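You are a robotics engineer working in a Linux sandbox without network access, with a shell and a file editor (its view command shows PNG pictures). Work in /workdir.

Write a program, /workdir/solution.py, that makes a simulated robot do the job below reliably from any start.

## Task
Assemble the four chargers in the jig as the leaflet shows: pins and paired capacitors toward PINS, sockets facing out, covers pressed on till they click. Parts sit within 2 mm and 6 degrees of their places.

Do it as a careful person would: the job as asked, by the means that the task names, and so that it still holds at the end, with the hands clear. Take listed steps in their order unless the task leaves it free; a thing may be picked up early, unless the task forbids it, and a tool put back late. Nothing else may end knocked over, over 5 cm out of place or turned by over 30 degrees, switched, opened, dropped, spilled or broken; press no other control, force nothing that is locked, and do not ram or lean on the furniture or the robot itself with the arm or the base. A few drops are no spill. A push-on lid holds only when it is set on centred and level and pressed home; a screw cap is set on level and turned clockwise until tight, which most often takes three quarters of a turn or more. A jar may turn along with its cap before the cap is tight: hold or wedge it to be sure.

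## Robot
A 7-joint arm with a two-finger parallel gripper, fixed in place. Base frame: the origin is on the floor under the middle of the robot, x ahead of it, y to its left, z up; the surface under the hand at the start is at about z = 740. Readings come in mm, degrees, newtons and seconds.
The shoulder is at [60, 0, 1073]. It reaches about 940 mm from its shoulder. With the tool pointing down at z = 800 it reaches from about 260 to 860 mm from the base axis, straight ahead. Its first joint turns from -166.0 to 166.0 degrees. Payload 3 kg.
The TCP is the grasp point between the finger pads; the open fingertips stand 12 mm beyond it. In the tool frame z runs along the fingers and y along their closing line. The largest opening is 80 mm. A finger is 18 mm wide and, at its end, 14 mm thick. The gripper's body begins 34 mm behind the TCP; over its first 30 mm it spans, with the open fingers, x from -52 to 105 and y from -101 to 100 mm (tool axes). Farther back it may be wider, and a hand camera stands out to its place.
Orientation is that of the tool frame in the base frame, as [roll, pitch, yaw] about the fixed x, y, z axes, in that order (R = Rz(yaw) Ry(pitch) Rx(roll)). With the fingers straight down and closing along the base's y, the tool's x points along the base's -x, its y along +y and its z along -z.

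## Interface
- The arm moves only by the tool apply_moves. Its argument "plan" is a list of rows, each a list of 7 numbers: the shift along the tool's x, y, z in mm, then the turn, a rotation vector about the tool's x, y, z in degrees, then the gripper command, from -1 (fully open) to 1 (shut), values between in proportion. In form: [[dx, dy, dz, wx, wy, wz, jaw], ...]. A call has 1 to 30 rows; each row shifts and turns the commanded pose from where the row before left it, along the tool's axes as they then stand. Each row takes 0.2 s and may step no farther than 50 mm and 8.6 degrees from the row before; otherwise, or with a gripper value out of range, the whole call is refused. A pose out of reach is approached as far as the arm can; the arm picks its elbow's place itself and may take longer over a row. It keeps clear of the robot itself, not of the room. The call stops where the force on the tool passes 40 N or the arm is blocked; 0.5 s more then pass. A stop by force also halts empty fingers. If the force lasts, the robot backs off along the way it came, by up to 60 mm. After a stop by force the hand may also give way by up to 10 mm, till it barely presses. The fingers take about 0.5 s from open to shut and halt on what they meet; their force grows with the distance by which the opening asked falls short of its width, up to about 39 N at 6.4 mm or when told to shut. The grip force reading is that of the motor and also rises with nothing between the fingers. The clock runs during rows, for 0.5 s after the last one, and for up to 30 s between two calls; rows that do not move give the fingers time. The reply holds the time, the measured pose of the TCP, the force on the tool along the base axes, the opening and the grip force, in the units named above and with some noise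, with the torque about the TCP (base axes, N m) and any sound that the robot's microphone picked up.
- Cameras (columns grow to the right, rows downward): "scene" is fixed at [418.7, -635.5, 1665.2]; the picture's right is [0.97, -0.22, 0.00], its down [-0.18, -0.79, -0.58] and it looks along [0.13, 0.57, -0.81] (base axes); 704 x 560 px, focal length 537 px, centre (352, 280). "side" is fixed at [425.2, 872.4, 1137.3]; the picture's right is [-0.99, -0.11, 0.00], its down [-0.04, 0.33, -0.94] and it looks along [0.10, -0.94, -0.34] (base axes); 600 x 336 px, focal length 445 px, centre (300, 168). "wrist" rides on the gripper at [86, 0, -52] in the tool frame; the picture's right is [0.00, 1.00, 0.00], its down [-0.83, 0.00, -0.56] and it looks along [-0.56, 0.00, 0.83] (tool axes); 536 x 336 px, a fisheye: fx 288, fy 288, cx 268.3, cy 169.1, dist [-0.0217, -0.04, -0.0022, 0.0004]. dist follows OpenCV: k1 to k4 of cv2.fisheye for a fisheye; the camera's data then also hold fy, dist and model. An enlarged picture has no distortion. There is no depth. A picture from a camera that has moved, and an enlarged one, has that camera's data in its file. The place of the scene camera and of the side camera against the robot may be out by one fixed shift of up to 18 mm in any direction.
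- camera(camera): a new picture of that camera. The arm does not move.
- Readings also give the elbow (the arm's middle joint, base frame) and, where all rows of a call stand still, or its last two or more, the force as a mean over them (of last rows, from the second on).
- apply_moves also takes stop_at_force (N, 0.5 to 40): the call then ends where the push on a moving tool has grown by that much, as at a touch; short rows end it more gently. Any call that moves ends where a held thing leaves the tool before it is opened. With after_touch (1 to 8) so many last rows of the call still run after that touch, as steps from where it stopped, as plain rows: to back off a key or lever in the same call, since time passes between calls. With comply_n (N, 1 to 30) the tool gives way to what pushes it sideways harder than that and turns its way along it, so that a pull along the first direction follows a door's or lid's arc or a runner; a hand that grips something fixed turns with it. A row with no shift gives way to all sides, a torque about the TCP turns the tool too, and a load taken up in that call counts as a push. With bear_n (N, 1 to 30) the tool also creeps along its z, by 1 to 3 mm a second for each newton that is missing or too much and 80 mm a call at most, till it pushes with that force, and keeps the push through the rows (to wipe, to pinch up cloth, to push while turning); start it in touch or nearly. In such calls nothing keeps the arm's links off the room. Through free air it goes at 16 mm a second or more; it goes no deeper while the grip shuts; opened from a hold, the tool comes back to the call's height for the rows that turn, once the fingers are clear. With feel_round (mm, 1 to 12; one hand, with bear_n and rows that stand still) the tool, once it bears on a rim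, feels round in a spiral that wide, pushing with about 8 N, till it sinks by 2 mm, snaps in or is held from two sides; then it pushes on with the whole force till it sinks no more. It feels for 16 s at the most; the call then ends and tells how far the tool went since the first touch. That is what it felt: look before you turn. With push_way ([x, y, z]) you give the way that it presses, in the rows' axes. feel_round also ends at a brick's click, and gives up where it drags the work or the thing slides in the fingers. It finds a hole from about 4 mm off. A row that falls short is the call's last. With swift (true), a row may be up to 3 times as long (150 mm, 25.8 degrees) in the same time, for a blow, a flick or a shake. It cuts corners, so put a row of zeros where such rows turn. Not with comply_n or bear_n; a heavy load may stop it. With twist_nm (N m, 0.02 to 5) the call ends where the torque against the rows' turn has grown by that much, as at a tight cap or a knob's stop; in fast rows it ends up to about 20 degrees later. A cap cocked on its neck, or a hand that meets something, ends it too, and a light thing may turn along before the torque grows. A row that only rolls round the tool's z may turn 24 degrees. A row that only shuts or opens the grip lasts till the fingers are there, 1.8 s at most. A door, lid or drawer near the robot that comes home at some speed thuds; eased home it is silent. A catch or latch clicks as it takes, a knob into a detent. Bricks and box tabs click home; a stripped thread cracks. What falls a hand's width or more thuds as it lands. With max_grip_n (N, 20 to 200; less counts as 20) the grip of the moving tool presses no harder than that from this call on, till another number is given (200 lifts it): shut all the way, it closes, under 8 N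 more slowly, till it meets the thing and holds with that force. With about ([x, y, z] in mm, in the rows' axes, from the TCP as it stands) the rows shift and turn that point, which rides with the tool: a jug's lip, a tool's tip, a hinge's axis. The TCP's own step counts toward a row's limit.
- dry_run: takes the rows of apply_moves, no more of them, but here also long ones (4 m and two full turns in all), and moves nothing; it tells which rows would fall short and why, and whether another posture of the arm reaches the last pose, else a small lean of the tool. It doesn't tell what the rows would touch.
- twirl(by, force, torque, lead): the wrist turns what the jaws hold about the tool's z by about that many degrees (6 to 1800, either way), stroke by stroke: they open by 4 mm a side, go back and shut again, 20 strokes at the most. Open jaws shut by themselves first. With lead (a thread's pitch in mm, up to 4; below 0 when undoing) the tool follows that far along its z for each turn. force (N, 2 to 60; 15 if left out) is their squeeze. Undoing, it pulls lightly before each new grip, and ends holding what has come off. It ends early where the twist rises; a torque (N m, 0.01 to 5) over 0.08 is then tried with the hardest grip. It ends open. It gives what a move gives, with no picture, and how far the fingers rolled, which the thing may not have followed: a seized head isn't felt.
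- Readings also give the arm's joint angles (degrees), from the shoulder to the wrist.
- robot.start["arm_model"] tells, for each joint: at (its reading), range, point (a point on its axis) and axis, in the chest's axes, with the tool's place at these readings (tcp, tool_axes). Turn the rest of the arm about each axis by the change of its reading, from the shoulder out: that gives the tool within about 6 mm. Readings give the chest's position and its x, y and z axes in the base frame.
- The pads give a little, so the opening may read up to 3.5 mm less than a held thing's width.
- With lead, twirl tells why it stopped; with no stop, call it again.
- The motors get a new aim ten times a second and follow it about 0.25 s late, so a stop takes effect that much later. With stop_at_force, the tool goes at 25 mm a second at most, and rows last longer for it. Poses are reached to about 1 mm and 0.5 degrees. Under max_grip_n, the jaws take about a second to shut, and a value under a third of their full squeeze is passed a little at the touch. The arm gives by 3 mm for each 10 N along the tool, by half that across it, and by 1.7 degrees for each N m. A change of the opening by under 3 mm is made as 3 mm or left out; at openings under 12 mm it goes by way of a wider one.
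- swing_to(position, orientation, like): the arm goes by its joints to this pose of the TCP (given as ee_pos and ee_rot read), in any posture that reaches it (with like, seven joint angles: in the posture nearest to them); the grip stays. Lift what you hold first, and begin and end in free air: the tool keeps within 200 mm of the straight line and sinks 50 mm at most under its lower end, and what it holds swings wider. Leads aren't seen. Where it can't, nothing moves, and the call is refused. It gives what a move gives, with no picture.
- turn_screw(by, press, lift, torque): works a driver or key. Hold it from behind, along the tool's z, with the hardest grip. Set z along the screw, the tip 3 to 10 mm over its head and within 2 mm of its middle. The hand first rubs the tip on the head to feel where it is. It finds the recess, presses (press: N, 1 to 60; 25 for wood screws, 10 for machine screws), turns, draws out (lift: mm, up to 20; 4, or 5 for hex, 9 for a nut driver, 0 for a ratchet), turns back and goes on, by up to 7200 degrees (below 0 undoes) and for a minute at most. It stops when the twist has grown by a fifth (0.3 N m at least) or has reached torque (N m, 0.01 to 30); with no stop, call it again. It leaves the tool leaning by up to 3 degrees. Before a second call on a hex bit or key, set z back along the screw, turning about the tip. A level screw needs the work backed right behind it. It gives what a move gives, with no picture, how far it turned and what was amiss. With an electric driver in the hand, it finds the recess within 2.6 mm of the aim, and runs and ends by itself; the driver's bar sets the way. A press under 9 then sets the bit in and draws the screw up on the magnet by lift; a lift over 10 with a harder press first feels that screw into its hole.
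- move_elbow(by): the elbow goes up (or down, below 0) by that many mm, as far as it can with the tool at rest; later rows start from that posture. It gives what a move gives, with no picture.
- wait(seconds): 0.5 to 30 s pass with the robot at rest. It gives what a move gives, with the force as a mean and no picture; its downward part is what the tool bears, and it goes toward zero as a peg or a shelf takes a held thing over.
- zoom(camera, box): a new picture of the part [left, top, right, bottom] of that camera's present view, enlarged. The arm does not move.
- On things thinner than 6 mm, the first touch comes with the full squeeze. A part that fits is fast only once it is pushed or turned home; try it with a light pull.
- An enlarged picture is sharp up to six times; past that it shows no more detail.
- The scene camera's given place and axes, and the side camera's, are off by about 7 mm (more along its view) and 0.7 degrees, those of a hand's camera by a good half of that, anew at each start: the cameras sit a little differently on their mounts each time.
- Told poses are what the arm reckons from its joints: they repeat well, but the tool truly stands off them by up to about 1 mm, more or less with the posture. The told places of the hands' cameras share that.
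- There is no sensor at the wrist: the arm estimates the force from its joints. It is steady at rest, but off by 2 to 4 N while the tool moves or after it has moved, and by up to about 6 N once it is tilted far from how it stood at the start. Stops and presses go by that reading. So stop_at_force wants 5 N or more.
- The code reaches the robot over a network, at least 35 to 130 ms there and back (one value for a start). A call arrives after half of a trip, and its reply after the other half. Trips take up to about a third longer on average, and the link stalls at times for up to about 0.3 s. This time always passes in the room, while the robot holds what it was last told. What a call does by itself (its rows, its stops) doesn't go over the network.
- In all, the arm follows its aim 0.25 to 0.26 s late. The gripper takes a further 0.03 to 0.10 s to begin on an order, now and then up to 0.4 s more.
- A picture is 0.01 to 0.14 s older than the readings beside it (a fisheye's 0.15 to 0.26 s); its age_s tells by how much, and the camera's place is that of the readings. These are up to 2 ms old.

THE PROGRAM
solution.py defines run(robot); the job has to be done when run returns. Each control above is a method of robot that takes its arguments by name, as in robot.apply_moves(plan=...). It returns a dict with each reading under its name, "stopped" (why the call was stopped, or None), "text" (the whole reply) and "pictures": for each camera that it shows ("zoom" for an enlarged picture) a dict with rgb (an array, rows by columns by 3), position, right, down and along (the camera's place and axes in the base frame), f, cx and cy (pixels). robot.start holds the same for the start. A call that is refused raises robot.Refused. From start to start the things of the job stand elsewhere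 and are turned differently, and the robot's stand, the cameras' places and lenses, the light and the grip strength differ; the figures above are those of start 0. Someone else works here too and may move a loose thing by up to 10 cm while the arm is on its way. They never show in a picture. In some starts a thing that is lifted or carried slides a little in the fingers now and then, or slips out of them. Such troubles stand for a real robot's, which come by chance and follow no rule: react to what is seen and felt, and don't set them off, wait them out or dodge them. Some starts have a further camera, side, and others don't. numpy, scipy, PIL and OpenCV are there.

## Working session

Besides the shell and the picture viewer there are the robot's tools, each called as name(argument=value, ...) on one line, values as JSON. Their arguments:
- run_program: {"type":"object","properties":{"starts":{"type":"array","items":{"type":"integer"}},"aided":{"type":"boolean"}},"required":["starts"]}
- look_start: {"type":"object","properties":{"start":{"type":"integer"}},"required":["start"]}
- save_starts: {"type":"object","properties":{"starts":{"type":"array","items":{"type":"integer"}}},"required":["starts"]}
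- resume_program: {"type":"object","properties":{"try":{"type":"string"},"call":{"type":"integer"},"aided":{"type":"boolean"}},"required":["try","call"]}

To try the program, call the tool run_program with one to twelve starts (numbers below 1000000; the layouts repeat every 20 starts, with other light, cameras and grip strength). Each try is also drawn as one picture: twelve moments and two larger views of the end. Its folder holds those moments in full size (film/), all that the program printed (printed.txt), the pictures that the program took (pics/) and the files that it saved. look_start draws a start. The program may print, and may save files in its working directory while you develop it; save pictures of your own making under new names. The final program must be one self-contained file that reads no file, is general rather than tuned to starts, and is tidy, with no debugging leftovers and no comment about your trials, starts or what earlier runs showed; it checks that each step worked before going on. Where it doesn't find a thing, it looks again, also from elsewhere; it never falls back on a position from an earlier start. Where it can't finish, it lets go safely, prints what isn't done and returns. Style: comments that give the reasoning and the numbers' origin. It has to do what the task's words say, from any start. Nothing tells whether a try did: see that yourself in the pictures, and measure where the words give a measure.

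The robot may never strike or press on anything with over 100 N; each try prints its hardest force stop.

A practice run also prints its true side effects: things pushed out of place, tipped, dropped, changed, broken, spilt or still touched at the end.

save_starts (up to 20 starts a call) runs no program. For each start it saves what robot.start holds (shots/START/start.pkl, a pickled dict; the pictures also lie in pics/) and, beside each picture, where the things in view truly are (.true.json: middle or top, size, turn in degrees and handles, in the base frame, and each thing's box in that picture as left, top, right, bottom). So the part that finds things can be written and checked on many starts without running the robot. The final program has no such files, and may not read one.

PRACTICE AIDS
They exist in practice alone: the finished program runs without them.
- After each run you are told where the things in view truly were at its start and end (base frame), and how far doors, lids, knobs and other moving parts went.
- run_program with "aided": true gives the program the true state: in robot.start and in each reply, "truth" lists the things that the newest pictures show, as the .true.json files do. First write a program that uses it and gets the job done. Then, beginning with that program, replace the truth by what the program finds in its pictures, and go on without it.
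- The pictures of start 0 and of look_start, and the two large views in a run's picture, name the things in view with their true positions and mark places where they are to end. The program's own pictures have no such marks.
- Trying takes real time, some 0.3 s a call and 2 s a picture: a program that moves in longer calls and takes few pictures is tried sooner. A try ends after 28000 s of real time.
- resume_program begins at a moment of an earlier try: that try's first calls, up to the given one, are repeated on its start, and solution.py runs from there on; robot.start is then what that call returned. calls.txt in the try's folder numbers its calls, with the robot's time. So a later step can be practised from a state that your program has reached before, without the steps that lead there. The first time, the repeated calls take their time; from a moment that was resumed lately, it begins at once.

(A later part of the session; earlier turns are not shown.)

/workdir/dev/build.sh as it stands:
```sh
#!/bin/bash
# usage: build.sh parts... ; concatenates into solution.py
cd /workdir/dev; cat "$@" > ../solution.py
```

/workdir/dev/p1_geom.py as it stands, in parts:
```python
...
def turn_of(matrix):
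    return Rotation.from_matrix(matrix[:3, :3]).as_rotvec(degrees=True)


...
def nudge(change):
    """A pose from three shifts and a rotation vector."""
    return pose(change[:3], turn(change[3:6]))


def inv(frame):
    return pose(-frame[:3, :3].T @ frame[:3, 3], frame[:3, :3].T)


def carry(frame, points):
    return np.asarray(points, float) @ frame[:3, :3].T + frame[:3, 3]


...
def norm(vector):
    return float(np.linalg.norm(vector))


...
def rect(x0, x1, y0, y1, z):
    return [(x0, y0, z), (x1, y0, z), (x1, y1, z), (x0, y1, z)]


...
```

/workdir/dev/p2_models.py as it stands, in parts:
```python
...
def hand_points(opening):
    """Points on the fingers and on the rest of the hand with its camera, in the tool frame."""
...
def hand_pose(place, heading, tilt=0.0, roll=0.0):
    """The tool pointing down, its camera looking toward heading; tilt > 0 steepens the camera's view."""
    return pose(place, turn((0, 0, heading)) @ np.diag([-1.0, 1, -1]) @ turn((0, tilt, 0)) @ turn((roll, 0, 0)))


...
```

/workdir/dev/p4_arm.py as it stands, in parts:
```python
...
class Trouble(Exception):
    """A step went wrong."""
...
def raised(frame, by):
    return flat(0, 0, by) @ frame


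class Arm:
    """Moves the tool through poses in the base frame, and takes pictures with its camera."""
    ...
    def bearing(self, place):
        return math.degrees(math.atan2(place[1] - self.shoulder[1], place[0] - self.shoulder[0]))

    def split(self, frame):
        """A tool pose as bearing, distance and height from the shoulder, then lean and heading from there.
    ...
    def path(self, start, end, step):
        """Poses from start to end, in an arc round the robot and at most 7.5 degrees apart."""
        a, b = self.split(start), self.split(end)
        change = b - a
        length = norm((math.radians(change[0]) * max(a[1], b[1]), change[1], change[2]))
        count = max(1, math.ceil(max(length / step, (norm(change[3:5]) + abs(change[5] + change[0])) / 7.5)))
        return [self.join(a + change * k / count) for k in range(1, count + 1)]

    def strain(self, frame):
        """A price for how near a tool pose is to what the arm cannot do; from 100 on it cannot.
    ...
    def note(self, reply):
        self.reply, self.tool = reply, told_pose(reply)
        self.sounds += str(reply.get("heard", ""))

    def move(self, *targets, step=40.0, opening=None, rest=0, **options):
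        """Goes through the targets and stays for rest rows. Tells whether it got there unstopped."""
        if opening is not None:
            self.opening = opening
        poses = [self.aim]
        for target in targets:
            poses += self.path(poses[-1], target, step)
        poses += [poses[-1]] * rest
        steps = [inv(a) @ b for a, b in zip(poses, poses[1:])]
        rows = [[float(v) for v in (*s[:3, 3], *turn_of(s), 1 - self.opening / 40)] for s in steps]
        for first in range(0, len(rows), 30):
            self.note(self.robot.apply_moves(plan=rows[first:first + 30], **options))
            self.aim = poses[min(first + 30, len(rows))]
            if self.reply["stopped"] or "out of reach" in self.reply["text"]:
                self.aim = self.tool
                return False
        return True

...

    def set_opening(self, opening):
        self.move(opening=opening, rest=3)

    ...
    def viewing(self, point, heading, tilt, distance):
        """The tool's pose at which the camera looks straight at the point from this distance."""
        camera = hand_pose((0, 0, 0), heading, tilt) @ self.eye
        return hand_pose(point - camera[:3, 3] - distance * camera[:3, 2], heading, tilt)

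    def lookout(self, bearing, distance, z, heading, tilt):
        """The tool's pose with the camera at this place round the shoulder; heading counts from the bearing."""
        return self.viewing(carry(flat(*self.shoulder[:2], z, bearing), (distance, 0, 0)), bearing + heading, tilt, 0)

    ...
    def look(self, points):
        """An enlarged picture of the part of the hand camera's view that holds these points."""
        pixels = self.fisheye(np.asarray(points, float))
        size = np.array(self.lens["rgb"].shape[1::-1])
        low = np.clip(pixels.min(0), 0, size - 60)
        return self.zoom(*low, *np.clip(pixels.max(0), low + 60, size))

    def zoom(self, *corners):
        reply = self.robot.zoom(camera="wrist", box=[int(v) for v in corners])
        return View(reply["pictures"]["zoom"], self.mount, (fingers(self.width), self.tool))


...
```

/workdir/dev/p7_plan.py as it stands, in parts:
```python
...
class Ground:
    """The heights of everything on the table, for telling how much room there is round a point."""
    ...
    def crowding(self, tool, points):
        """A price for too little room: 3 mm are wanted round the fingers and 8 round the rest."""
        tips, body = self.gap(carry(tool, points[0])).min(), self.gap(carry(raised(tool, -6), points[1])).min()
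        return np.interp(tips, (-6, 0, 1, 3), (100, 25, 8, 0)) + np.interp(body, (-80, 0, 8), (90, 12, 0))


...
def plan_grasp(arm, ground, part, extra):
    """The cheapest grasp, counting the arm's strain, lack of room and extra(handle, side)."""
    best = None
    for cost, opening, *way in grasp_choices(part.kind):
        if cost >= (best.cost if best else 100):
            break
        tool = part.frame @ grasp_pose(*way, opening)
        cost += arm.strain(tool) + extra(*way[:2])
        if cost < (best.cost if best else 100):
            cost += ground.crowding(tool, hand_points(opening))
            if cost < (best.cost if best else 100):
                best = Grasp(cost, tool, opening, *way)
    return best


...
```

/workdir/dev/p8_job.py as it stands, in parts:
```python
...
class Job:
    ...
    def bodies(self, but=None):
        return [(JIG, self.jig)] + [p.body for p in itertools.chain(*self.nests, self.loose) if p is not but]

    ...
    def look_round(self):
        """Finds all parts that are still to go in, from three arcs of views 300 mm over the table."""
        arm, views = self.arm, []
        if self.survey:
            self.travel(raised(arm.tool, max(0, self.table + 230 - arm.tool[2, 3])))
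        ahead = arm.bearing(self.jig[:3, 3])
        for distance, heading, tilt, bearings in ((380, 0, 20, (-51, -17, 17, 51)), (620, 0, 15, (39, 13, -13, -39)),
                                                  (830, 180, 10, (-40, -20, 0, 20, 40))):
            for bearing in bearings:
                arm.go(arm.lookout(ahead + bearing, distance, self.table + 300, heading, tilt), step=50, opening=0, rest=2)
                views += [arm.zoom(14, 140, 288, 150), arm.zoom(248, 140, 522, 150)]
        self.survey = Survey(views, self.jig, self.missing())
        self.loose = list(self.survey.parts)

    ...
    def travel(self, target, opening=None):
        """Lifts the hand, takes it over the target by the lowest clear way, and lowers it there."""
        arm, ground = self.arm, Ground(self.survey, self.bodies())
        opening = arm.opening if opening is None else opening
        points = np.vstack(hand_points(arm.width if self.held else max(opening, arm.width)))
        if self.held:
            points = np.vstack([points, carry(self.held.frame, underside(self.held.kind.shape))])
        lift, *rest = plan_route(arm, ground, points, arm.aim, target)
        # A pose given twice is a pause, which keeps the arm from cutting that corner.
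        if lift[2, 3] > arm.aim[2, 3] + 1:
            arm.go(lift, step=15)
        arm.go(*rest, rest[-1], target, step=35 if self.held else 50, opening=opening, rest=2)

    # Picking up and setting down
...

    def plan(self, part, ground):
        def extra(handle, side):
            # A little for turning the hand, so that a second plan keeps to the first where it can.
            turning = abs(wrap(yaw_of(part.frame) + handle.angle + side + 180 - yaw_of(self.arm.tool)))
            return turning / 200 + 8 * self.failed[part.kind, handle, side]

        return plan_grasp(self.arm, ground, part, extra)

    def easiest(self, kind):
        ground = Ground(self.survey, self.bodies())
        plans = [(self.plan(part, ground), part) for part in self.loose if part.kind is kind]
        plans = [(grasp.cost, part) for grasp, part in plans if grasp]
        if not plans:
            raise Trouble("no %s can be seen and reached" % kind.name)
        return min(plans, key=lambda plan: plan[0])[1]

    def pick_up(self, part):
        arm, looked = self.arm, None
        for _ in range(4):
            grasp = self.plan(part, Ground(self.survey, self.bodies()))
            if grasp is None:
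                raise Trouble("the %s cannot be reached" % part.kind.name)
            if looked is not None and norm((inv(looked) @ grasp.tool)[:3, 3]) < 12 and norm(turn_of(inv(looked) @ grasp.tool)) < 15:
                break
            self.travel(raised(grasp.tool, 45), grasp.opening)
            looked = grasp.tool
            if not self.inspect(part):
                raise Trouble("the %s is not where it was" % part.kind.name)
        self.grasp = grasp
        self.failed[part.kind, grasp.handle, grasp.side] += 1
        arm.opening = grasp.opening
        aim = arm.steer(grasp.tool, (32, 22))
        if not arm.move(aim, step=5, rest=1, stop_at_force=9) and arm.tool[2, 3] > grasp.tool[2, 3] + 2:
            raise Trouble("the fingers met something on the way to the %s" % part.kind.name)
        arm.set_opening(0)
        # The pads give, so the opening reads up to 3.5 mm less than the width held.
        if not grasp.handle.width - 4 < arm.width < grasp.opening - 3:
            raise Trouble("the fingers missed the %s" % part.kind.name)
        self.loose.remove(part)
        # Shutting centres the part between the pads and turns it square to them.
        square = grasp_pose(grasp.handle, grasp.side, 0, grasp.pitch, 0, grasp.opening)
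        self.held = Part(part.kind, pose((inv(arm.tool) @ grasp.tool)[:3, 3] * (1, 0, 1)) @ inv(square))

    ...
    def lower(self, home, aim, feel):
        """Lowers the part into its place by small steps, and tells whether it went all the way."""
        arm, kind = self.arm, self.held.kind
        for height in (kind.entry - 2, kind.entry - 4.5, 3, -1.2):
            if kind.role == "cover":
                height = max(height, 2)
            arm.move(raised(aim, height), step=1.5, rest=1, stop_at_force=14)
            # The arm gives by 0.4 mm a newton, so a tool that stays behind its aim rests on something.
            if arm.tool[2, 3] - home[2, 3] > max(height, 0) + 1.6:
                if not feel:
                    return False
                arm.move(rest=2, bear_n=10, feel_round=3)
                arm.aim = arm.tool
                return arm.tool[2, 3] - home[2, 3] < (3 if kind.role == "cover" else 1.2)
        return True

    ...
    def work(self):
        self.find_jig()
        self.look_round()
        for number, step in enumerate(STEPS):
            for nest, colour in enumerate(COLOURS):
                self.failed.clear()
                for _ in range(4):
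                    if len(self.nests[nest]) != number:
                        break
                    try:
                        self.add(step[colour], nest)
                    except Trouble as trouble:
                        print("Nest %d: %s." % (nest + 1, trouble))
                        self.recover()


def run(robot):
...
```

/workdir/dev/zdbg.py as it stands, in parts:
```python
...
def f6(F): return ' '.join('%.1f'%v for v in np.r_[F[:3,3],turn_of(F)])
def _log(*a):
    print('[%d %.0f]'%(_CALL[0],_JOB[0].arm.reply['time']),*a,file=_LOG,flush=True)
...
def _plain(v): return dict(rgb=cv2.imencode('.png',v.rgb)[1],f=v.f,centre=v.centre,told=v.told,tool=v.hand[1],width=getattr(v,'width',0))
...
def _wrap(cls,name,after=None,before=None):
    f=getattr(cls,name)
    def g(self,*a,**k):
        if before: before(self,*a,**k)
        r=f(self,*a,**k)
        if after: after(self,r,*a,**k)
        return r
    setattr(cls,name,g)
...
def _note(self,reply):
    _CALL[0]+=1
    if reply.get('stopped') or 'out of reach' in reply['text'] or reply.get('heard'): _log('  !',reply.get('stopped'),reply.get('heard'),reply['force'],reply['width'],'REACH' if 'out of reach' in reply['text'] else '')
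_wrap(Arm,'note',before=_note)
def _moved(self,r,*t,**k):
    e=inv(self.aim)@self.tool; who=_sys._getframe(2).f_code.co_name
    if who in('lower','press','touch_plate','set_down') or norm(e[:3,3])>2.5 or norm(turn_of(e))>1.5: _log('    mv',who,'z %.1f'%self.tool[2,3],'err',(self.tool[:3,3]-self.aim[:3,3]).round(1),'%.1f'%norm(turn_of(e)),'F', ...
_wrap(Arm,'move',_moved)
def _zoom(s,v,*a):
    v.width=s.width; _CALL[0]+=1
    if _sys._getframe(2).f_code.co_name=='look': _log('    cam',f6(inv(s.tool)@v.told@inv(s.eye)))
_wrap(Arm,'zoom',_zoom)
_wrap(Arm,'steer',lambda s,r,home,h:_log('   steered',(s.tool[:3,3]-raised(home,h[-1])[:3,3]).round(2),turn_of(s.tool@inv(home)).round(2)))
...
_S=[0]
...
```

```bash
cd /workdir/dev; python - <<'E'
s=open('p4_arm.py').read()
old=s[s.index('        steps = [inv(a) @ b'):s.index('    def set_opening')]
new='''        for first in range(1, len(poses), 30):
            rows = []
            for goal in poses[first:first + 30]:
                # The robot rounds each row, so what is rounded off here is made up in the next.
                change = inv(self.aim) @ goal
                row = np.r_[change[:3, 3].round(1), turn_of(change).round(2)]
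                self.aim = self.aim @ nudge(row)
                rows.append(row.tolist() + [1 - self.opening / 40])
            self.note(self.robot.apply_moves(plan=rows, **options))
            if self.reply["stopped"] or "out of reach" in self.reply["text"]:
                self.aim = self.tool
                return False
        return True

    def go(self, *targets, **options):
        """A move through free air, where nothing should stop it."""
        if not self.move(*targets, **options):
            raise Trouble("the arm was stopped: %s" % (self.reply["stopped"] or "out of reach"))
        # Friction accounts for 1 mm between aim and tool; more than that is a slip in the reckoning.
        if norm(self.tool[:3, 3] - self.aim[:3, 3]) > 2 or norm(turn_of(inv(self.aim) @ self.tool)) > 0.8:
            self.aim = self.tool

'''
s=s.replace(old,new)
s=s.replace('''        poses = [self.aim]
        for target in targets:
            poses += self.path(poses[-1], target, step)
        poses += [poses[-1]] * rest
''','''        poses = [self.aim]
        for target in targets:
            poses += self.path(poses[-1], target, step)
        poses += [poses[-1]] * rest
''')
s=s.replace('''    def set_opening(''','''    def raise_elbow(self):
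        """Near the last joint's ends the arm swings its elbow aside and leaves it there, which shifts its reach."""
        if abs(self.reply["joint angles"][2]) > 25:
            self.note(self.robot.move_elbow(by=200))
            self.aim = self.tool

    def set_opening(''')
open('p4_arm.py','w').write(s)

s=open('p7_plan.py').read()
s=s.replace("extra(handle, side).","extra(tool, handle, side).").replace("extra(*way[:2])","extra(tool, *way[:2])")
open('p7_plan.py','w').write(s)

s=open('p8_job.py').read()
s=s.replace('''        if self.survey:
            self.travel(raised(arm.tool, max(0, self.table + 230 - arm.tool[2, 3])))
        ahead = arm.bearing(self.jig[:3, 3])
''','''        ahead = arm.bearing(self.jig[:3, 3])
        if self.survey:
            self.travel(arm.lookout(ahead - 51, 380, self.table + 300, 0, 20))
''')
old=s[s.index('    def plan(self'):s.index('    def easiest')]
new='''    def plan(self, part, ground, keep=0.0):
        """The best grasp; keep: the price of turning the hand from how it stands."""
        def extra(tool, handle, side):
            turning = norm(turn_of(inv(self.arm.tool) @ tool))
            return turning / 200 + keep * min(1, turning / 5) + 8 * self.failed[part.kind, handle, side]

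        return plan_grasp(self.arm, ground, part, extra)

'''
s=s.replace(old,new)
s=s.replace("grasp = self.plan(part, Ground(self.survey, self.bodies()))","grasp = self.plan(part, Ground(self.survey, self.bodies()), 0 if looked is None else 4)")
s=s.replace('''        for height in (kind.entry - 2, kind.entry - 4.5, 3, -1.2):
            if kind.role == "cover":
                height = max(height, 2)
''','''        for height in (kind.entry - 2, kind.entry - 4.5, 2 if kind.role == "cover" else -1.2):
''')
s=s.replace('''            arm.go(lift, step=15)
''','''            arm.go(lift, step=15)
        arm.raise_elbow()
''')
s=s.replace('''                    except Trouble as trouble:
                        print("Nest %d: %s." % (nest + 1, trouble))
''','''                    except Trouble as trouble:
                        print("Nest %d: %s." % (nest + 1, trouble))
                        if "can be seen" in str(trouble):
                            break
''')
open('p8_job.py','w').write(s)

s=open('zdbg.py').read()
s=s.replace("""    if _sys._getframe(2).f_code.co_name=='look': _log('    cam',f6(inv(s.tool)@v.told@inv(s.eye)))
""","")
s=s.replace("'REACH' if 'out of reach' in reply['text'] else '')","reply['ee_pos'],[l for l in reply['text'].split('\\n') if 'out of reach' in l],reply['joint angles'])")
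s=s.replace("reply.get('stopped'),reply.get('heard')","str(reply.get('stopped'))[:60],reply.get('heard')")
s=s.replace("or norm(e[:3,3])>2.5 or norm(turn_of(e))>1.5","or norm(e[:3,3])>2 or norm(turn_of(e))>.8")
s+='''
_wrap(Arm,'raise_elbow',before=lambda s:_log('  elbow',s.reply['joint angles'],s.reply['elbow']) if abs(s.reply['joint angles'][2])>25 else 0)
def _drop(s):
    if s.held and s.arm.width<4:
        P=s.arm.tool@s.held.frame; a=s.arm; _log('DROP',s.held.kind.name,'tool at',carry(inv(s.jig),P[:3,3]).round(),'vs jig')
        views=[]; c=np.r_[P[:2,3],s.table+10]; kind=s.held.kind; s.held=None
        for h,t in ((0,0),(90,0),(180,0),(-90,0),(0,30)):
            T=a.viewing(c,a.bearing(c)+h,t,210)
            if a.strain(T)<20 and Ground(s.survey,s.bodies()).crowding(T,hand_points(0))<1:
                s.travel(T,0); views.append(a.look(c+np.array(rect(-100,100,-100,100,0))))
        _pk.dump(dict(jig=s.jig,mount=a.mount,kind=kind.name,at=P,survey=[_plain(v) for v in views],loose=[(p.kind.name,p.frame) for p in s.loose],nests=[[(p.kind.name,p.frame) for p in n] for n in s.nests]),open('drop%d.pkl'%_S[0],'wb'))
_wrap(Job,'recover',before=_drop)
'''
open('zdbg.py','w').write(s)
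E
./build.sh p[1-8]_*.py zdbg.py; cat > rep.sh <<'E'
#!/bin/bash
# short report of runs: rep.sh 018
for d in /workdir/runs/$1*; do echo "## $d"; grep -h 'RECOVER\|DROP\|JAMMED\|SET DOWN\|  ! \|survey\|elbow\| mv go\|cost [1-9][0-9]\|HUNT' $d/log.txt | grep -v 'None snap' | cut -c1-${2:-170}; awk '/ fit /{ if ($6+0<0.5) print }' $d/log.txt | cut -c1-100; tail -1 $d/printed.txt | cut -c1-200; done
E
chmod +x rep.sh
```

```text
(no output)
```

run_program(starts=[24,25,28])

```text
start 24: the program ran to its end; ended at 1039 s after 661 calls; force stops 0; side effects: none; picture: runs/018_start24/film.png
truly, at the start (base frame, mm): white lower shell middle [402.0, 39.0, 747.0], turned 172.0 degrees; charger board middle [550.0, 172.0, 749.0], turned -93.0 degrees; flat pin block middle [801.0, -293.0, 749.0], turned 90.0 degrees; white socket block middle [416.0, -117.0, 749.0], turned 42.0 degrees; white lower shell middle [559.0, 336.0, 747.0], turned -59.0 degrees; charger board middle [637.0, -552.0, 749.0], turned 78.0 degrees; flat pin block middle [748.0, -304.0, 749.0], turned 95.0 degrees; white socket block middle [740.0, -150.0, 749.0], turned 67.0 degrees; black lower shell middle [603.0, 46.0, 747.0], turned -99.0 degrees; charger board middle [719.0, 191.0, 749.0], turned -87.0 degrees; round pin block middle [769.0, 73.0, 749.0], turned -92.0 degrees; black socket block middle [850.0, 135.0, 749.0], turned -69.0 degrees; black lower shell middle [799.0, -48.0, 747.0], turned 29.0 degrees; charger board middle [745.0, -543.0, 749.0], turned 0.0 degrees; round pin block middle [747.0, -224.0, 749.0], turned 68.0 degrees; black socket block middle [703.0, -67.0, 749.0], turned -51.0 degrees
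truly, at the end (base frame, mm): white lower shell middle [600.0, -133.0, 757.0], turned 90.0 degrees; charger board middle [601.0, -133.0, 761.0], turned -90.0 degrees; flat pin block middle [654.0, -133.0, 762.0], turned -90.0 degrees; white socket block middle [555.0, -133.0, 762.0], turned 90.0 degrees; white lower shell middle [601.0, -62.0, 757.0], turned 90.0 degrees; charger board middle [600.0, -205.0, 761.0], turned -90.0 degrees; flat pin block middle [654.0, -62.0, 762.0], turned -90.0 degrees; white socket block middle [555.0, -62.0, 762.0], turned 90.0 degrees; black lower shell middle [600.0, -205.0, 757.0], turned -90.0 degrees; charger board middle [600.0, -62.0, 761.0], turned -90.0 degrees; round pin block middle [664.0, -205.0, 762.0], turned -90.0 degrees; black socket block middle [555.0, -278.0, 762.0], turned 90.0 degrees; black lower shell middle [601.0, -278.0, 757.0], turned 90.0 degrees; charger board middle [601.0, -278.0, 761.0], turned -90.0 degrees; round pin block middle [665.0, -278.0, 762.0], turned -90.0 degrees; black socket block middle [555.0, -206.0, 762.0], turned 90.0 degrees
Nest 1: the white shell is not where it was.
Nest 2: the arm was stopped: stopped in row 9: the held thing left the tool; the commanded pose is now the measured one.
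not done: []

start 25: the program ran to its end; ended at 942 s after 645 calls; force stops 1, the hardest at 40 N; side effects: none; picture: runs/018_start25/film.png
truly, at the start (base frame, mm): white lower shell middle [450.0, 338.0, 747.0], turned -106.0 degrees; charger board middle [593.0, 232.0, 749.0], turned -60.0 degrees; flat pin block middle [491.0, 69.0, 749.0], turned -137.0 degrees; white socket block middle [784.0, -254.0, 749.0], turned -139.0 degrees; white lower shell middle [698.0, 394.0, 747.0], turned 88.0 degrees; charger board middle [454.0, -376.0, 749.0], turned -54.0 degrees; flat pin block middle [757.0, 25.0, 749.0], turned 130.0 degrees; white socket block middle [700.0, -48.0, 749.0], turned 108.0 degrees; black lower shell middle [774.0, 108.0, 747.0], turned -108.0 degrees; charger board middle [484.0, 251.0, 749.0], turned 92.0 degrees; round pin block middle [865.0, 265.0, 749.0], turned -172.0 degrees; black socket block middle [496.0, -138.0, 749.0], turned 138.0 degrees; black lower shell middle [721.0, 267.0, 747.0], turned -71.0 degrees; charger board middle [658.0, -392.0, 749.0], turned -93.0 degrees; round pin block middle [809.0, -57.0, 749.0], turned -3.0 degrees; black socket block middle [697.0, -241.0, 749.0], turned 74.0 degrees
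truly, at the end (base frame, mm): white lower shell middle [600.0, 17.0, 757.0], turned -90.0 degrees; charger board middle [600.0, 16.0, 761.0], turned -90.0 degrees; flat pin block middle [654.0, 16.0, 762.0], turned -90.0 degrees; white socket block middle [554.0, 88.0, 762.0], turned 90.0 degrees; white lower shell middle [600.0, 88.0, 757.0], turned -90.0 degrees; charger board middle [600.0, -127.0, 761.0], turned -90.0 degrees; flat pin block middle [653.0, 88.0, 762.0], turned -90.0 degrees; white socket block middle [555.0, 17.0, 762.0], turned 90.0 degrees; black lower shell middle [600.0, -56.0, 757.0], turned -90.0 degrees; charger board middle [601.0, -57.0, 761.0], turned -90.0 degrees; round pin block middle [664.0, -128.0, 762.0], turned -90.0 degrees; black socket block middle [554.0, -127.0, 762.0], turned 90.0 degrees; black lower shell middle [600.0, -128.0, 757.0], turned -90.0 degrees; charger board middle [600.0, 88.0, 761.0], turned -90.0 degrees; round pin block middle [664.0, -56.0, 762.0], turned -90.0 degrees; black socket block middle [555.0, -57.0, 762.0], turned 90.0 degrees
Nest 4: the fingers missed the round pin block.
Nest 4: the fingers missed the round pin block.
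not done: []

start 28: the program ran to its end; ended at 945 s after 686 calls; force stops 4, the hardest at 40 N; side effects: none; picture: runs/018_start28/film.png
truly, at the start (base frame, mm): white lower shell middle [481.0, 34.0, 747.0], turned 155.0 degrees; charger board middle [586.0, 328.0, 749.0], turned -50.0 degrees; flat pin block middle [818.0, -146.0, 749.0], turned -82.0 degrees; white socket block middle [717.0, -99.0, 749.0], turned 69.0 degrees; white lower shell middle [614.0, 147.0, 747.0], turned 30.0 degrees; charger board middle [455.0, -480.0, 749.0], turned -93.0 degrees; flat pin block middle [800.0, -25.0, 749.0], turned -30.0 degrees; white socket block middle [798.0, -224.0, 749.0], turned 59.0 degrees; black lower shell middle [726.0, 76.0, 747.0], turned -4.0 degrees; charger board middle [727.0, 209.0, 749.0], turned -13.0 degrees; round pin block middle [870.0, 168.0, 749.0], turned 56.0 degrees; black socket block middle [822.0, 70.0, 749.0], turned -105.0 degrees; black lower shell middle [722.0, 365.0, 747.0], turned -95.0 degrees; charger board middle [673.0, -504.0, 749.0], turned 101.0 degrees; round pin block middle [739.0, -168.0, 749.0], turned 88.0 degrees; black socket block middle [824.0, -326.0, 749.0], turned 22.0 degrees
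truly, at the end (base frame, mm): white lower shell middle [600.0, -84.0, 757.0], turned 90.0 degrees; charger board middle [600.0, -85.0, 761.0], turned -90.0 degrees; flat pin block middle [654.0, -84.0, 762.0], turned -89.0 degrees; white socket block middle [555.0, -12.0, 762.0], turned 90.0 degrees; white lower shell middle [600.0, -12.0, 757.0], turned -90.0 degrees; charger board middle [601.0, -12.0, 761.0], turned -90.0 degrees; flat pin block middle [654.0, -12.0, 762.0], turned -90.0 degrees; white socket block middle [555.0, -84.0, 762.0], turned 90.0 degrees; black lower shell middle [600.0, -228.0, 757.0], turned -90.0 degrees; charger board middle [600.0, -156.0, 761.0], turned -90.0 degrees; round pin block middle [870.0, 168.0, 749.0], turned 56.0 degrees; black socket block middle [555.0, -156.0, 762.0], turned 90.0 degrees; black lower shell middle [601.0, -156.0, 757.0], turned -90.0 degrees; charger board middle [600.0, -228.0, 761.0], turned -91.0 degrees; round pin block middle [665.0, -156.0, 762.0], turned -90.0 degrees; black socket block middle [824.0, -326.0, 749.0], turned 22.0 degrees
Nest 4: the arm was stopped: stopped in row 25: the force on the tool passed its limit at 40 N (the readings are from after the stop); the commanded pose is now the measured one.
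Nest 4: the arm was stopped: stopped in row 30: the force on the tool passed its limit at 40 N (the readings are from after the stop); the commanded pose is now the measured one.
Nest 4: the arm was stopped: stopped in row 30: the force on the tool passed its limit at 40 N (the readings are from after the stop); the commanded pose is now the measured one.
Nest 4: the arm was stopped: stopped in row 17: the force on the tool passed its limit at 40 N (the readings are from after the stop); the commanded pose is now the measured one.
Nest 2: the white cover does not sit in its place.
Nest 2: no white cover can be seen and reached.
not done: ['white cover', 'round pin block', 'black socket block', 'black cover']
```

```bash
/workdir/dev/rep.sh 018
```

```text
## /workdir/runs/018_start24
[56 75] survey 20 of 20 []
[56 75]   elbow [2.6, 39.8, 26.5, 81.7, -21.0, 53.3, -168.9] [317.1, 48.8, 1268.9]
[57 75]   ! None None [-0.7, -1.5, -0.5] 0.0 [755.2, 289.5, 974.4] ['out of reach, approached as far as the arm can: row 1'] [13.1, 37.3, 12.4, 82.2, -9.7, 51.6, -174.8]
[59 96] RECOVER the white shell is not where it was
[62 108]     mv go z 960.5 err [ 1.4 -0.7 -1.8] 0.2 F [-0.8, -0.7, -1.0] 60.2
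[101 144] survey 20 of 20 []
[101 144]   elbow [2.9, 39.1, 25.9, 82.6, -20.6, 52.2, -169.1] [314.9, 49.0, 1270.9]
[102 144]   ! None None [-0.1, -2.1, -0.4] 0.0 [754.4, 289.8, 975.0] ['out of reach, approached as far as the arm can: row 1'] [13.0, 36.9, 12.5, 82.9, -9.8, 50.8, -174.6
[125 191]   elbow [27.4, 30.1, -31.6, 126.7, 31.2, 30.5, -28.0] [274.9, 63.1, 1311.1]
[126 191]   ! None None [-0.3, -1.0, -2.0] 53.0 [600.1, -61.4, 810.2] ['out of reach, approached as far as the arm can: row 1'] [20.0, 28.1, -24.6, 127.3, 24.0, 28.7, -23
[133 204]   elbow [40.9, 11.2, -32.8, 161.5, -24.7, 13.7, -49.3] [187.1, 51.1, 1368.9]
[134 204]   ! None None [0.5, -1.6, -2.2] 45.0 [401.0, 37.3, 790.9] ['out of reach, approached as far as the arm can: row 1'] [40.9, 11.2, -32.7, 161.5, -24.7, 13.6, -49.
[149 224]   elbow [14.7, 33.9, -28.4, 115.9, 17.9, 47.3, -25.1] [299.1, 21.9, 1294.7]
[150 224]   ! None None [-0.8, -0.6, -0.6] 53.0 [598.3, -133.3, 810.8] ['out of reach, approached as far as the arm can: row 1'] [7.2, 32.0, -20.7, 116.2, 11.5, 46.2, -20
[179 265]   elbow [22.0, 56.6, -30.8, 82.5, 21.9, 42.1, 50.2] [357.1, 74.1, 1188.1]
[180 265]   ! None None [1.3, -1.6, -1.6] 45.0 [798.1, -48.7, 804.4] ['out of reach, approached as far as the arm can: row 1'] [10.5, 52.4, -16.0, 83.2, 3.3, 40.0, 60.1]
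[225 343]   ! stopped in row 9: the held thing left the tool; the commande None [-0.1, -0.3, -1.6] 0.0 [596.1, -43.0, 811.1] [] [-12.0, 25.6, 7.0, 126.4, -5.8, 32.2, 0.5]
[225 345] DROP board tool at [  5. 130.  37.] vs jig
[231 357]   elbow [-37.1, 25.7, 33.2, 120.7, -22.2, 39.6, -164.7] [246.0, -84.1, 1327.9]
[232 357]   ! None None [-0.8, -0.7, -1.7] 0.0 [635.2, -41.6, 872.5] ['out of reach, approached as far as the arm can: row 1'] [-29.7, 23.8, 25.7, 121.1, -16.4, 38.4, -16
[237 374] RECOVER the arm was stopped: stopped in row 9: the held thing left the tool; the commanded pose is now the measured one
[278 416] survey 15 of 15 []
[278 416]   elbow [-3.7, 42.3, 35.5, 81.3, -28.6, 54.8, -165.3] [325.0, 30.8, 1262.0]
[279 416]   ! None None [-0.5, -2.4, -1.5] 0.0 [755.5, 289.5, 975.0] ['out of reach, approached as far as the arm can: row 1'] [15.0, 37.0, 9.9, 82.4, -7.6, 51.1, -175.9]
[291 452]  picked [600.  13.] cost 19 h5 side180 slew0 pitch-4 roll0 w 14.6 err 0.4 0.3 -0.5 0.1 0.1 -0.1
[296 462]  SET DOWN 637.1 74.6 740.0 0.0 0.0 0.0
[323 508]     mv go z 786.9 err [ 2.2 -0.2  0.3] 0.2 F [-0.9, -1.9, -0.1] 32.3
[326 513]   elbow [-29.1, 69.9, -27.9, 54.6, 36.8, 55.9, -47.0] [322.1, -189.9, 1113.1]
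[327 513]   ! None None [-0.6, -3.0, -1.6] 17.3 [643.6, -550.9, 795.6] ['out of reach, approached as far as the arm can: row 1'] [-29.9, 69.5, -26.3, 54.9, 35.1, 55.4, -4
[349 570]  picked [ 745. -542.] cost 37 h3 side0 slew-20 pitch36 roll-5 w 14.7 err -0.1 -0.3 -0.6 0.0 0.2 0.0
[352 576]   ! stopped in row 8: the force on the tool changed by as much a None [-0.1, -3.4, -3.0] 9.0 [464.9, -467.9, 767.4] [] [-27.6, 45.7, -22.4, 126.2, -9.1, -24.7, 
[354 581]  SET DOWN 445.9 -485.7 740.0 0.0 0.0 60.0
[355 582]   elbow [-25.6, 33.0, -25.2, 131.4, -12.6, -17.5, -150.7] [256.0, -133.0, 1297.0]
[356 582]   ! None None [1.4, -2.7, -2.5] 17.0 [464.5, -468.0, 845.4] ['out of reach, approached as far as the arm can: row 1'] [-25.6, 33.0, -25.2, 131.4, -12.6, -17.6, 
[540 858]  picked [849. 135.] cost 43 h2 side180 slew-10 pitch-24 roll10 w 11.8 err -0.6 -0.1 -1.1 0.2 0.0 0.2
[543 863]   ! stopped in row 8: the force on the tool changed by as much a None [-1.4, -1.1, 2.1] 11.8 [699.7, 157.9, 763.9] [] [-10.4, 50.9, 22.6, 94.8, 8.6, 43.6, -111.
[545 869]  SET DOWN 701.0 154.7 740.0 -0.0 -0.0 -160.0
[59 96]    fit 2 inspect 0.21 | 4.4 -2.0 -0.0 0.0 0.0 0.7
not done: []
## /workdir/runs/018_start25
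[16 31]   ! stopped in row 4: the force on the tool passed its limit at  None [-0.8, 0.1, 0.4] 0.0 [599.3, -19.4, 762.6] [] [2.4, 31.9, -3.8, 127.1, 5.0, 21.3, -5.6]
[56 73] survey 20 of 20 []
[56 73]   elbow [9.9, 43.5, 38.4, 80.8, -31.3, 55.9, -164.1] [312.0, 96.1, 1258.1]
[57 73]   ! None None [-0.7, -0.1, 0.6] 0.0 [653.7, 464.2, 974.3] ['out of reach, approached as far as the arm can: row 1'] [26.6, 37.7, 14.9, 81.9, -11.5, 51.9, -173.9]
[79 121]   elbow [43.1, 30.6, -31.7, 126.0, 31.8, 30.9, -13.2] [250.9, 119.1, 1308.8]
[80 121]   ! None None [0.6, -0.5, 1.0] 53.2 [599.8, 87.8, 809.9] ['out of reach, approached as far as the arm can: row 1'] [36.2, 28.6, -25.0, 126.6, 25.0, 29.1, -8.6]
[102 151]   elbow [29.3, 29.8, -26.9, 122.9, 21.3, 39.8, -13.0] [271.0, 76.1, 1310.8]
[103 151]   ! None None [-0.3, -0.3, 0.9] 53.2 [597.8, 15.7, 811.2] ['out of reach, approached as far as the arm can: row 1'] [17.9, 27.5, -15.7, 123.4, 12.1, 38.2, -6.8]
[154 220]     mv go z 797.9 err [-1.8 -0.3  1.5] 0.1 F [-0.3, -0.5, -0.3] 17.3
[155 225]     mv go z 807.4 err [ 2.6  0.3 -2. ] 0.5 F [0.3, -0.2, 0.5] 17.3
[287 413]  picked [808. -57.] cost 16 h0 side180 slew0 pitch0 roll0 w 32.7 err 0.2 0.1 -0.5 0.2 0.2 -0.0
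[288 414]   elbow [13.1, 61.4, -28.2, 69.5, 30.1, 56.4, 73.4] [373.0, 33.0, 1159.9]
[289 414]   ! None None [-0.4, 0.0, -0.4] 32.7 [807.8, -74.7, 798.6] ['out of reach, approached as far as the arm can: row 1'] [0.2, 57.4, -8.5, 70.6, 9.2, 52.7, 82.6]
[305 440]   elbow [-47.8, 38.7, 42.3, 117.0, -41.8, 38.9, -158.9] [265.9, -144.0, 1281.9]
[306 440]   ! None None [0.1, 0.0, 1.4] 40.8 [646.7, -55.1, 822.4] ['out of reach, approached as far as the arm can: row 1'] [-26.1, 30.7, 20.2, 118.9, -18.9, 32.1, -173.
[312 456] RECOVER the fingers missed the round pin block
[356 507] survey 9 of 9 []
[356 507]   elbow [10.3, 43.1, 37.6, 80.8, -30.2, 55.8, -164.5] [310.0, 96.9, 1259.0]
[357 507]   ! None None [0.1, -1.3, 1.5] 0.0 [654.8, 462.6, 975.9] ['out of reach, approached as far as the arm can: row 1'] [29.7, 37.2, 10.6, 82.0, -8.0, 51.7, -175.6]
[363 529] RECOVER the fingers missed the round pin block
[368 546]     mv go z 959.4 err [ 1.2  0.2 -2.9] 0.3 F [-0.5, 0.5, 0.4] 46.2
[378 554]     mv go z 964.4 err [ 1.1 -0.7  2. ] 0.4 F [0.7, -0.5, 0.8] 0.0
[390 564]     mv go z 966.3 err [ 1.   0.5 -2. ] 0.5 F [-0.5, -0.5, 1.0] 0.0
[399 576]     mv go z 972.5 err [ 0.5  0.4 -2.2] 0.5 F [-0.2, -0.8, 1.5] 0.0
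[405 580]     mv go z 976.7 err [-2.2 -1.   2. ] 0.2 F [-1.0, 0.1, -0.4] 0.0
[407 580] survey 9 of 9 []
[407 580]   elbow [17.5, 39.1, 26.8, 82.6, -20.6, 52.7, -169.2] [292.8, 113.1, 1272.1]
[408 580]   ! None None [0.0, -1.9, 0.3] 0.0 [652.5, 462.6, 977.3] ['out of reach, approached as far as the arm can: row 1'] [28.6, 36.7, 12.1, 82.8, -8.9, 51.2, -175.4]
[415 605]  picked [867. 253.] cost 52 h2 side0 slew10 pitch-24 roll0 w 48.6 err -0.3 -0.4 -0.2 -0.2 -0.2 0.0
[418 613]   ! stopped in row 8: the force on the tool changed by as much a None [0.5, -1.3, 0.3] 48.9 [683.5, 209.8, 756.9] [] [66.4, 61.8, -46.0, 103.1, 33.0, 28.7, 60.6
[420 618]  SET DOWN 699.0 220.3 740.6 -0.0 -0.0 -140.0
[420 618]   elbow [69.0, 57.1, -49.4, 105.7, 30.7, 31.5, 60.4] [223.9, 252.2, 1200.1]
[421 618]   ! None None [0.6, -1.5, 0.3] 56.7 [683.5, 209.5, 801.9] ['out of reach, approached as far as the arm can: row 1'] [45.8, 43.0, -25.7, 106.8, -13.7, 28.3, 89.1
[443 653]   elbow [-49.1, 37.6, 36.9, 115.2, -36.1, 37.8, -168.9] [258.1, -153.0, 1283.0]
[444 653]   ! None None [1.1, -1.0, 0.4] 41.0 [645.5, -127.6, 820.8] ['out of reach, approached as far as the arm can: row 1'] [-34.1, 32.5, 21.4, 116.5, -20.1, 33.4, -17
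[458 686]   ! stopped in row 8: the force on the tool changed by as much a None [0.0, 0.1, 1.2] 33.2 [606.6, 208.8, 764.2] [] [-3.5, 39.9, 23.2, 115.3, -29.3, 31.8, -159.
[460 691]  SET DOWN 605.1 208.7 740.6 0.0 0.0 20.0
[460 691]   elbow [-6.2, 34.3, 26.7, 117.1, -26.3, 35.6, -161.3] [301.9, 11.1, 1292.0]
[461 691]   ! None None [-0.2, -0.4, -0.3] 41.0 [606.4, 209.1, 808.5] ['out of reach, approached as far as the arm can: row 1'] [1.8, 32.4, 18.7, 117.7, -18.3, 33.9, -166
[535 792]   elbow [13.6, 21.1, -27.2, 141.5, -2.0, 25.5, -58.5] [245.8, 5.9, 1341.0]
[536 792]   ! None None [0.1, 0.2, 0.9] 32.9 [493.9, -139.3, 799.5] ['out of reach, approached as far as the arm can: row 1'] [13.6, 21.2, -27.2, 141.4, -2.0, 25.4, -58.5
[551 812]   elbow [14.4, 25.5, -27.5, 127.1, 13.8, 41.6, -23.1] [264.9, 13.0, 1327.0]
[552 812]   ! None None [0.3, 1.0, 0.0] 41.0 [553.6, -127.6, 822.6] ['out of reach, approached as far as the arm can: row 1'] [3.9, 23.6, -17.3, 127.3, 6.5, 40.8, -18.1]
not done: []
## /workdir/runs/018_start28
[56 72] survey 20 of 20 []
[56 72]   elbow [6.3, 40.1, 28.1, 82.0, -22.2, 52.8, -168.2] [313.0, 67.0, 1268.0]
[57 72]   ! None None [0.1, 0.2, -0.9] 0.0 [728.2, 348.4, 974.4] ['out of reach, approached as far as the arm can: row 1'] [14.8, 38.0, 16.6, 81.8, -13.0, 52.0, -173.1]
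[70 111]     mv go z 774.2 err [ 0.6 -0.  -2. ] 0.2 F [-0.1, -0.2, -1.6] 45.1
[79 121]   elbow [28.2, 28.6, -27.2, 127.7, 26.2, 29.1, -19.1] [268.0, 68.9, 1314.9]
[80 121]   ! None None [-0.2, -0.2, -2.0] 52.9 [599.8, -10.8, 809.2] ['out of reach, approached as far as the arm can: row 1'] [18.7, 26.5, -18.2, 128.3, 16.9, 27.5, -12.
[219 308]     mv go z 797.7 err [ 1.2 -0.1  1.7] 0.3 F [-0.7, -1.1, -3.4] 17.1
[236 337]     mv go z 806.6 err [-1.2  0.6 -1.9] 0.4 F [-0.6, -1.4, -2.0] 48.2
[246 351]   ! stopped in row 8: the force on the tool changed by as much a None [-0.2, 0.5, 0.6] 33.0 [645.4, 107.6, 762.8] [] [20.7, 38.0, -9.5, 115.6, 12.7, 26.6, -18.0
[248 356]  SET DOWN 644.7 106.9 739.6 0.0 0.0 20.0
[318 456]   ! stopped in row 25: the force on the tool passed its limit at None [-0.6, 1.3, -3.5] 63.0 [869.1, 167.5, 821.5] [] [4.0, 63.9, 9.1, 60.8, 14.7, 40.0, -59.3]
[318 462] RECOVER the arm was stopped: stopped in row 25: the force on the tool passed its limit at 40 N (the readings are from after the stop); the commanded pose is now
[320 470]     mv go z 960.8 err [ 2.  -1.9 -0.7] 0.4 F [-0.1, 0.9, -2.7] 63.0
[327 476]     mv go z 962.2 err [-2.1  0.4  0.7] 0.3 F [0.8, -0.4, -1.9] 0.0
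[345 494]     mv go z 975.8 err [0.5 0.3 2. ] 0.3 F [1.0, -0.2, -2.3] 0.0
[359 503] survey 9 of 9 []
[359 503]   elbow [2.0, 41.7, 34.4, 81.7, -27.4, 54.4, -166.0] [318.9, 55.8, 1263.0]
[360 503]   ! None None [0.7, -1.1, -0.7] 0.0 [726.4, 349.2, 974.5] ['out of reach, approached as far as the arm can: row 1'] [6.1, 40.0, 28.5, 82.1, -22.3, 53.1, -168.4]
[361 514]   ! stopped in row 30: the force on the tool passed its limit at None [0.2, 0.4, -0.4] 62.4 [868.9, 166.0, 823.2] [] [4.7, 63.7, 7.7, 60.5, 15.8, 40.7, -59.7]
[361 520] RECOVER the arm was stopped: stopped in row 30: the force on the tool passed its limit at 40 N (the readings are from after the stop); the commanded pose is now
[363 528]     mv go z 961.4 err [ 2.5 -3.6 -0.1] 0.7 F [0.1, 0.1, -3.0] 62.4
[376 539]     mv go z 966.1 err [ 1.5 -0.7 -1.3] 0.2 F [0.0, 0.0, -2.2] 0.0
[382 544]     mv go z 967.6 err [-2.7 -0.3  0.3] 0.3 F [0.7, 0.2, -3.2] 0.0
[385 546]     mv go z 965.8 err [-1.   1.4 -1.6] 0.4 F [2.5, 0.4, -2.8] 0.0
[402 562] survey 9 of 9 []
[402 562]   elbow [3.0, 41.6, 32.9, 81.7, -26.5, 53.8, -166.2] [319.0, 58.2, 1262.9]
[403 562]   ! None None [-0.2, 0.7, -2.6] 0.0 [727.5, 349.5, 972.6] ['out of reach, approached as far as the arm can: row 1'] [11.1, 38.8, 21.7, 82.2, -17.0, 51.9, -170.9
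[404 571]   ! stopped in row 30: the force on the tool passed its limit at None [0.7, 2.4, -2.9] 62.4 [867.0, 167.5, 814.7] [] [7.3, 64.3, 3.7, 60.1, 21.5, 41.3, -62.3]
[404 577] RECOVER the arm was stopped: stopped in row 30: the force on the tool passed its limit at 40 N (the readings are from after the stop); the commanded pose is now
[406 586]     mv go z 966.7 err [ 3.  -1.5  5.2] 0.5 F [0.7, -0.9, -3.6] 62.4
[416 593]     mv go z 963.8 err [-1.2 -0.2  2.3] 0.4 F [1.9, -1.3, -2.0] 0.0
[428 603]     mv go z 967.7 err [-2.2  0.2  0.3] 0.2 F [1.8, 1.0, -2.9] 0.0
[440 616]     mv go z 971.8 err [ 1.  -0.5 -2. ] 0.4 F [0.9, 1.2, -3.0] 0.0
[445 619] survey 9 of 9 []
[445 619]   elbow [6.0, 40.1, 28.6, 82.0, -22.5, 53.0, -168.1] [313.0, 67.0, 1268.0]
[446 619]   ! None None [1.8, 1.1, -1.4] 0.0 [727.5, 348.8, 974.3] ['out of reach, approached as far as the arm can: row 1'] [13.1, 38.1, 18.9, 82.4, -14.6, 51.5, -172.2]
[447 628]   ! stopped in row 17: the force on the tool passed its limit at None [2.3, -2.1, -1.3] 57.4 [886.1, 159.6, 842.1] [] [18.0, 61.9, -8.8, 64.4, -23.2, 30.7, -122
[447 632] RECOVER the arm was stopped: stopped in row 17: the force on the tool passed its limit at 40 N (the readings are from after the stop); the commanded pose is now
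[451 645]     mv go z 967.8 err [-1.6  4.9  6.3] 0.6 F [0.9, -0.3, -2.6] 57.4
[458 651]     mv go z 962.7 err [ 1.1 -1.2  1.2] 0.3 F [0.9, -1.8, -1.9] 0.0
[490 678] survey 9 of 9 []
[577 808]  JAMMED [0.7 0.6 5.2]
[601 841]   elbow [12.2, 9.1, -31.8, 159.5, -28.6, 15.6, -57.5] [185.8, -17.1, 1374.1]
[602 841]   ! None None [2.0, -1.9, -0.8] 45.1 [401.3, -127.7, 806.4] ['out of reach, approached as far as the arm can: row 1'] [12.2, 9.2, -31.8, 159.4, -28.6, 15.5, -57
[618 862] RECOVER the white cover does not sit in its place
[630 876]     mv go z 963.1 err [ 1.3 -0.3  1.6] 0.4 F [0.2, -0.9, -1.0] 0.0
[639 883]     mv go z 969.0 err [-0.6 -1.1  1.7] 0.3 F [-0.6, -2.1, -4.5] 0.0
[654 899]     mv go z 973.1 err [ 1.9  0.6 -0.7] 0.5 F [1.7, -0.1, -1.8] 0.0
[659 901] survey 4 of 5 ['white cover']
[659 901]   elbow [7.2, 39.8, 26.9, 81.6, -20.9, 53.2, -169.1] [312.1, 70.0, 1269.0]
[660 901]   ! None None [0.6, -1.0, -3.5] 0.0 [728.1, 348.4, 974.8] ['out of reach, approached as far as the arm can: row 1'] [14.2, 38.0, 17.3, 82.0, -13.2, 51.9, -173.0
[662 916]     mv go z 802.0 err [ 1.9 -0.8 -0.2] 0.2 F [1.0, -0.5, -2.1] 59.9
[668 922]   elbow [-7.5, 56.1, -25.2, 77.2, 26.5, 52.6, -32.1] [357.0, -74.0, 1187.0]
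[669 922]   ! None None [0.0, -1.0, -2.3] 45.1 [719.9, -321.7, 805.2] ['out of reach, approached as far as the arm can: row 1'] [-11.0, 54.8, -20.2, 77.5, 21.2, 51.4, -29
not done: ['white cover', 'round pin block', 'black socket block', 'black cover']
```

```bash
cd /workdir/dev; cat > x5.py <<'E'
import pickle
def run(robot):
    a=Arm(robot); out=[]
    s=robot.start['pictures']['side']; C=np.array(s['position']); A=np.c_[s['right'],s['down'],s['along']]
    for h,t,r in ((0,0,0),(90,0,0),(45,0,0),(0,0,-60),(0,0,60)):
        T=hand_pose((520,380,1050 if r==0 else 1080),h,t,r)
        if not a.move(T,rest=3,opening=40): continue
        p=(carry(a.tool,(10,0,-70))-C)@A; u=s['cx']+s['f']*p[0]/p[2]; v=s['cy']+s['f']*p[1]/p[2]; w=s['f']*150/p[2]
        z=robot.zoom(camera='side',box=[int(max(0,u-w)),int(max(0,v-w*.8)),int(u+w),int(v+w*.8)])['pictures']['zoom']
        out.append((a.tool,z))
    pickle.dump(out,open('hand.pkl','wb'))
E
./build.sh p[1-4]_*.py x5.py; grep -n 'touch_plate\|\] jig' /workdir/runs/018*/log.txt | cut -c15-170; grep -B12 'RECOVER the white cover' /workdir/runs/018_start28/log.txt | cut -c1-130
```

```text
018_start24/log.txt:2:[16 34]     mv touch_plate z 762.0 err [ 0.2 -0.2  5. ] 0.2 F [-5.1, 1.3, 12.1] 0.0
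018_start24/log.txt:3:[17 36] jig 599.4 -169.5 750.0 -0.0 -0.0 0.1 mount -4.0 3.3 -7.9 0.0 0.4 -0.3
018_start25/log.txt:3:[16 32]     mv touch_plate z 762.6 err [0. 0. 0.] 0.0 F [-0.8, 0.1, 0.4] 0.0
018_start25/log.txt:4:[17 34] jig 599.3 -19.3 750.6 0.0 0.0 0.0 mount -0.8 2.8 -6.4 0.1 -0.2 0.1
018_start28/log.txt:2:[16 33]     mv touch_plate z 761.6 err [-0.1 -0.   5.5] 0.1 F [-4.6, 0.7, 11.6] 0.0
018_start28/log.txt:3:[17 35] jig 599.1 -118.7 749.6 0.0 0.0 0.3 mount 0.7 -3.2 -4.6 -0.1 0.1 -0.1
[604 845]    fit 127 line_up 0.82 | -0.1 -0.3 -0.0 0.0 -0.0 0.1
[606 847]    fit 128 see_hold 0.64 | -0.1 -0.0 0.1 -0.0 -0.0 0.0
[606 847]    fit 129 line_up_jig 0.82 | 0.1 -0.1 -0.1 -0.0 0.0 -0.0
[606 847]    fit 130 line_up 0.74 | -0.0 -0.0 0.0 -0.0 -0.0 0.0
[610 851]    steered [0.34 0.02 0.02] [ 0.09 -0.25  0.17]
[611 853]     mv lower z 787.8 err [ 0.8 -0.5 -0.2] 0.3 F [2.1, -0.3, -0.8] 45.1
[612 854]     mv lower z 785.5 err [ 0.6 -0.4 -0. ] 0.3 F [0.8, -0.5, -2.6] 45.1
[613 855]     mv lower z 780.6 err [ 0.4 -0.6 -0.1] 0.3 F [-0.2, -0.7, -1.0] 45.1
[613 855]  lowered [-0.4 -0.4  2. ]
[614 855]   ! None snap [-8.2, 0.9, 25.7] 45.1 [597.3, -82.8, 778.6] [] [11.5, 34.8, -19.5, 117.6, 14.6, 42.0, -18.3]
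[614 858]     mv press z 778.6 err [ 1.5 -0.4 10.5] 0.3 F [-8.2, 0.9, 25.7] 45.1
[618 862]    fit 131 release 0.60 | 1.3 -0.3 1.3 0.2 -1.1 -0.1
[618 862] RECOVER the white cover does not sit in its place
```

run_program(starts=[0])

```text
start 0: the program ran to its end; ended at 19 s after 10 calls; force stops 0; side effects: none; picture: runs/019_start0/film.png
truly, at the start (base frame, mm): white lower shell middle [453.0, 61.0, 747.0], turned -104.0 degrees; charger board middle [600.0, 221.0, 749.0], turned 16.0 degrees; flat pin block middle [676.0, 129.0, 749.0], turned 96.0 degrees; white socket block middle [840.0, 176.0, 749.0], turned -115.0 degrees; white lower shell middle [467.0, 188.0, 747.0], turned -60.0 degrees; charger board middle [469.0, -426.0, 749.0], turned -84.0 degrees; flat pin block middle [829.0, -106.0, 749.0], turned 112.0 degrees; white socket block middle [837.0, 57.0, 749.0], turned 65.0 degrees; black lower shell middle [724.0, 338.0, 747.0], turned -51.0 degrees; charger board middle [534.0, 313.0, 749.0], turned 79.0 degrees; round pin block middle [755.0, 22.0, 749.0], turned -56.0 degrees; black socket block middle [807.0, -158.0, 749.0], turned 168.0 degrees; black lower shell middle [749.0, 193.0, 747.0], turned 4.0 degrees; charger board middle [751.0, -445.0, 749.0], turned -157.0 degrees; round pin block middle [737.0, -231.0, 749.0], turned -176.0 degrees; black socket block middle [400.0, -214.0, 749.0], turned -131.0 degrees
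truly, at the end (base frame, mm): white lower shell middle [453.0, 61.0, 747.0], turned -104.0 degrees; charger board middle [600.0, 221.0, 749.0], turned 16.0 degrees; flat pin block middle [676.0, 129.0, 749.0], turned 96.0 degrees; white socket block middle [840.0, 176.0, 749.0], turned -115.0 degrees; white lower shell middle [467.0, 188.0, 747.0], turned -60.0 degrees; charger board middle [469.0, -426.0, 749.0], turned -84.0 degrees; flat pin block middle [829.0, -106.0, 749.0], turned 112.0 degrees; white socket block middle [837.0, 57.0, 749.0], turned 65.0 degrees; black lower shell middle [724.0, 338.0, 747.0], turned -51.0 degrees; charger board middle [534.0, 313.0, 749.0], turned 79.0 degrees; round pin block middle [755.0, 22.0, 749.0], turned -56.0 degrees; black socket block middle [807.0, -158.0, 749.0], turned 168.0 degrees; black lower shell middle [749.0, 193.0, 747.0], turned 4.0 degrees; charger board middle [751.0, -445.0, 749.0], turned -157.0 degrees; round pin block middle [737.0, -231.0, 749.0], turned -176.0 degrees; black socket block middle [400.0, -214.0, 749.0], turned -131.0 degrees
```

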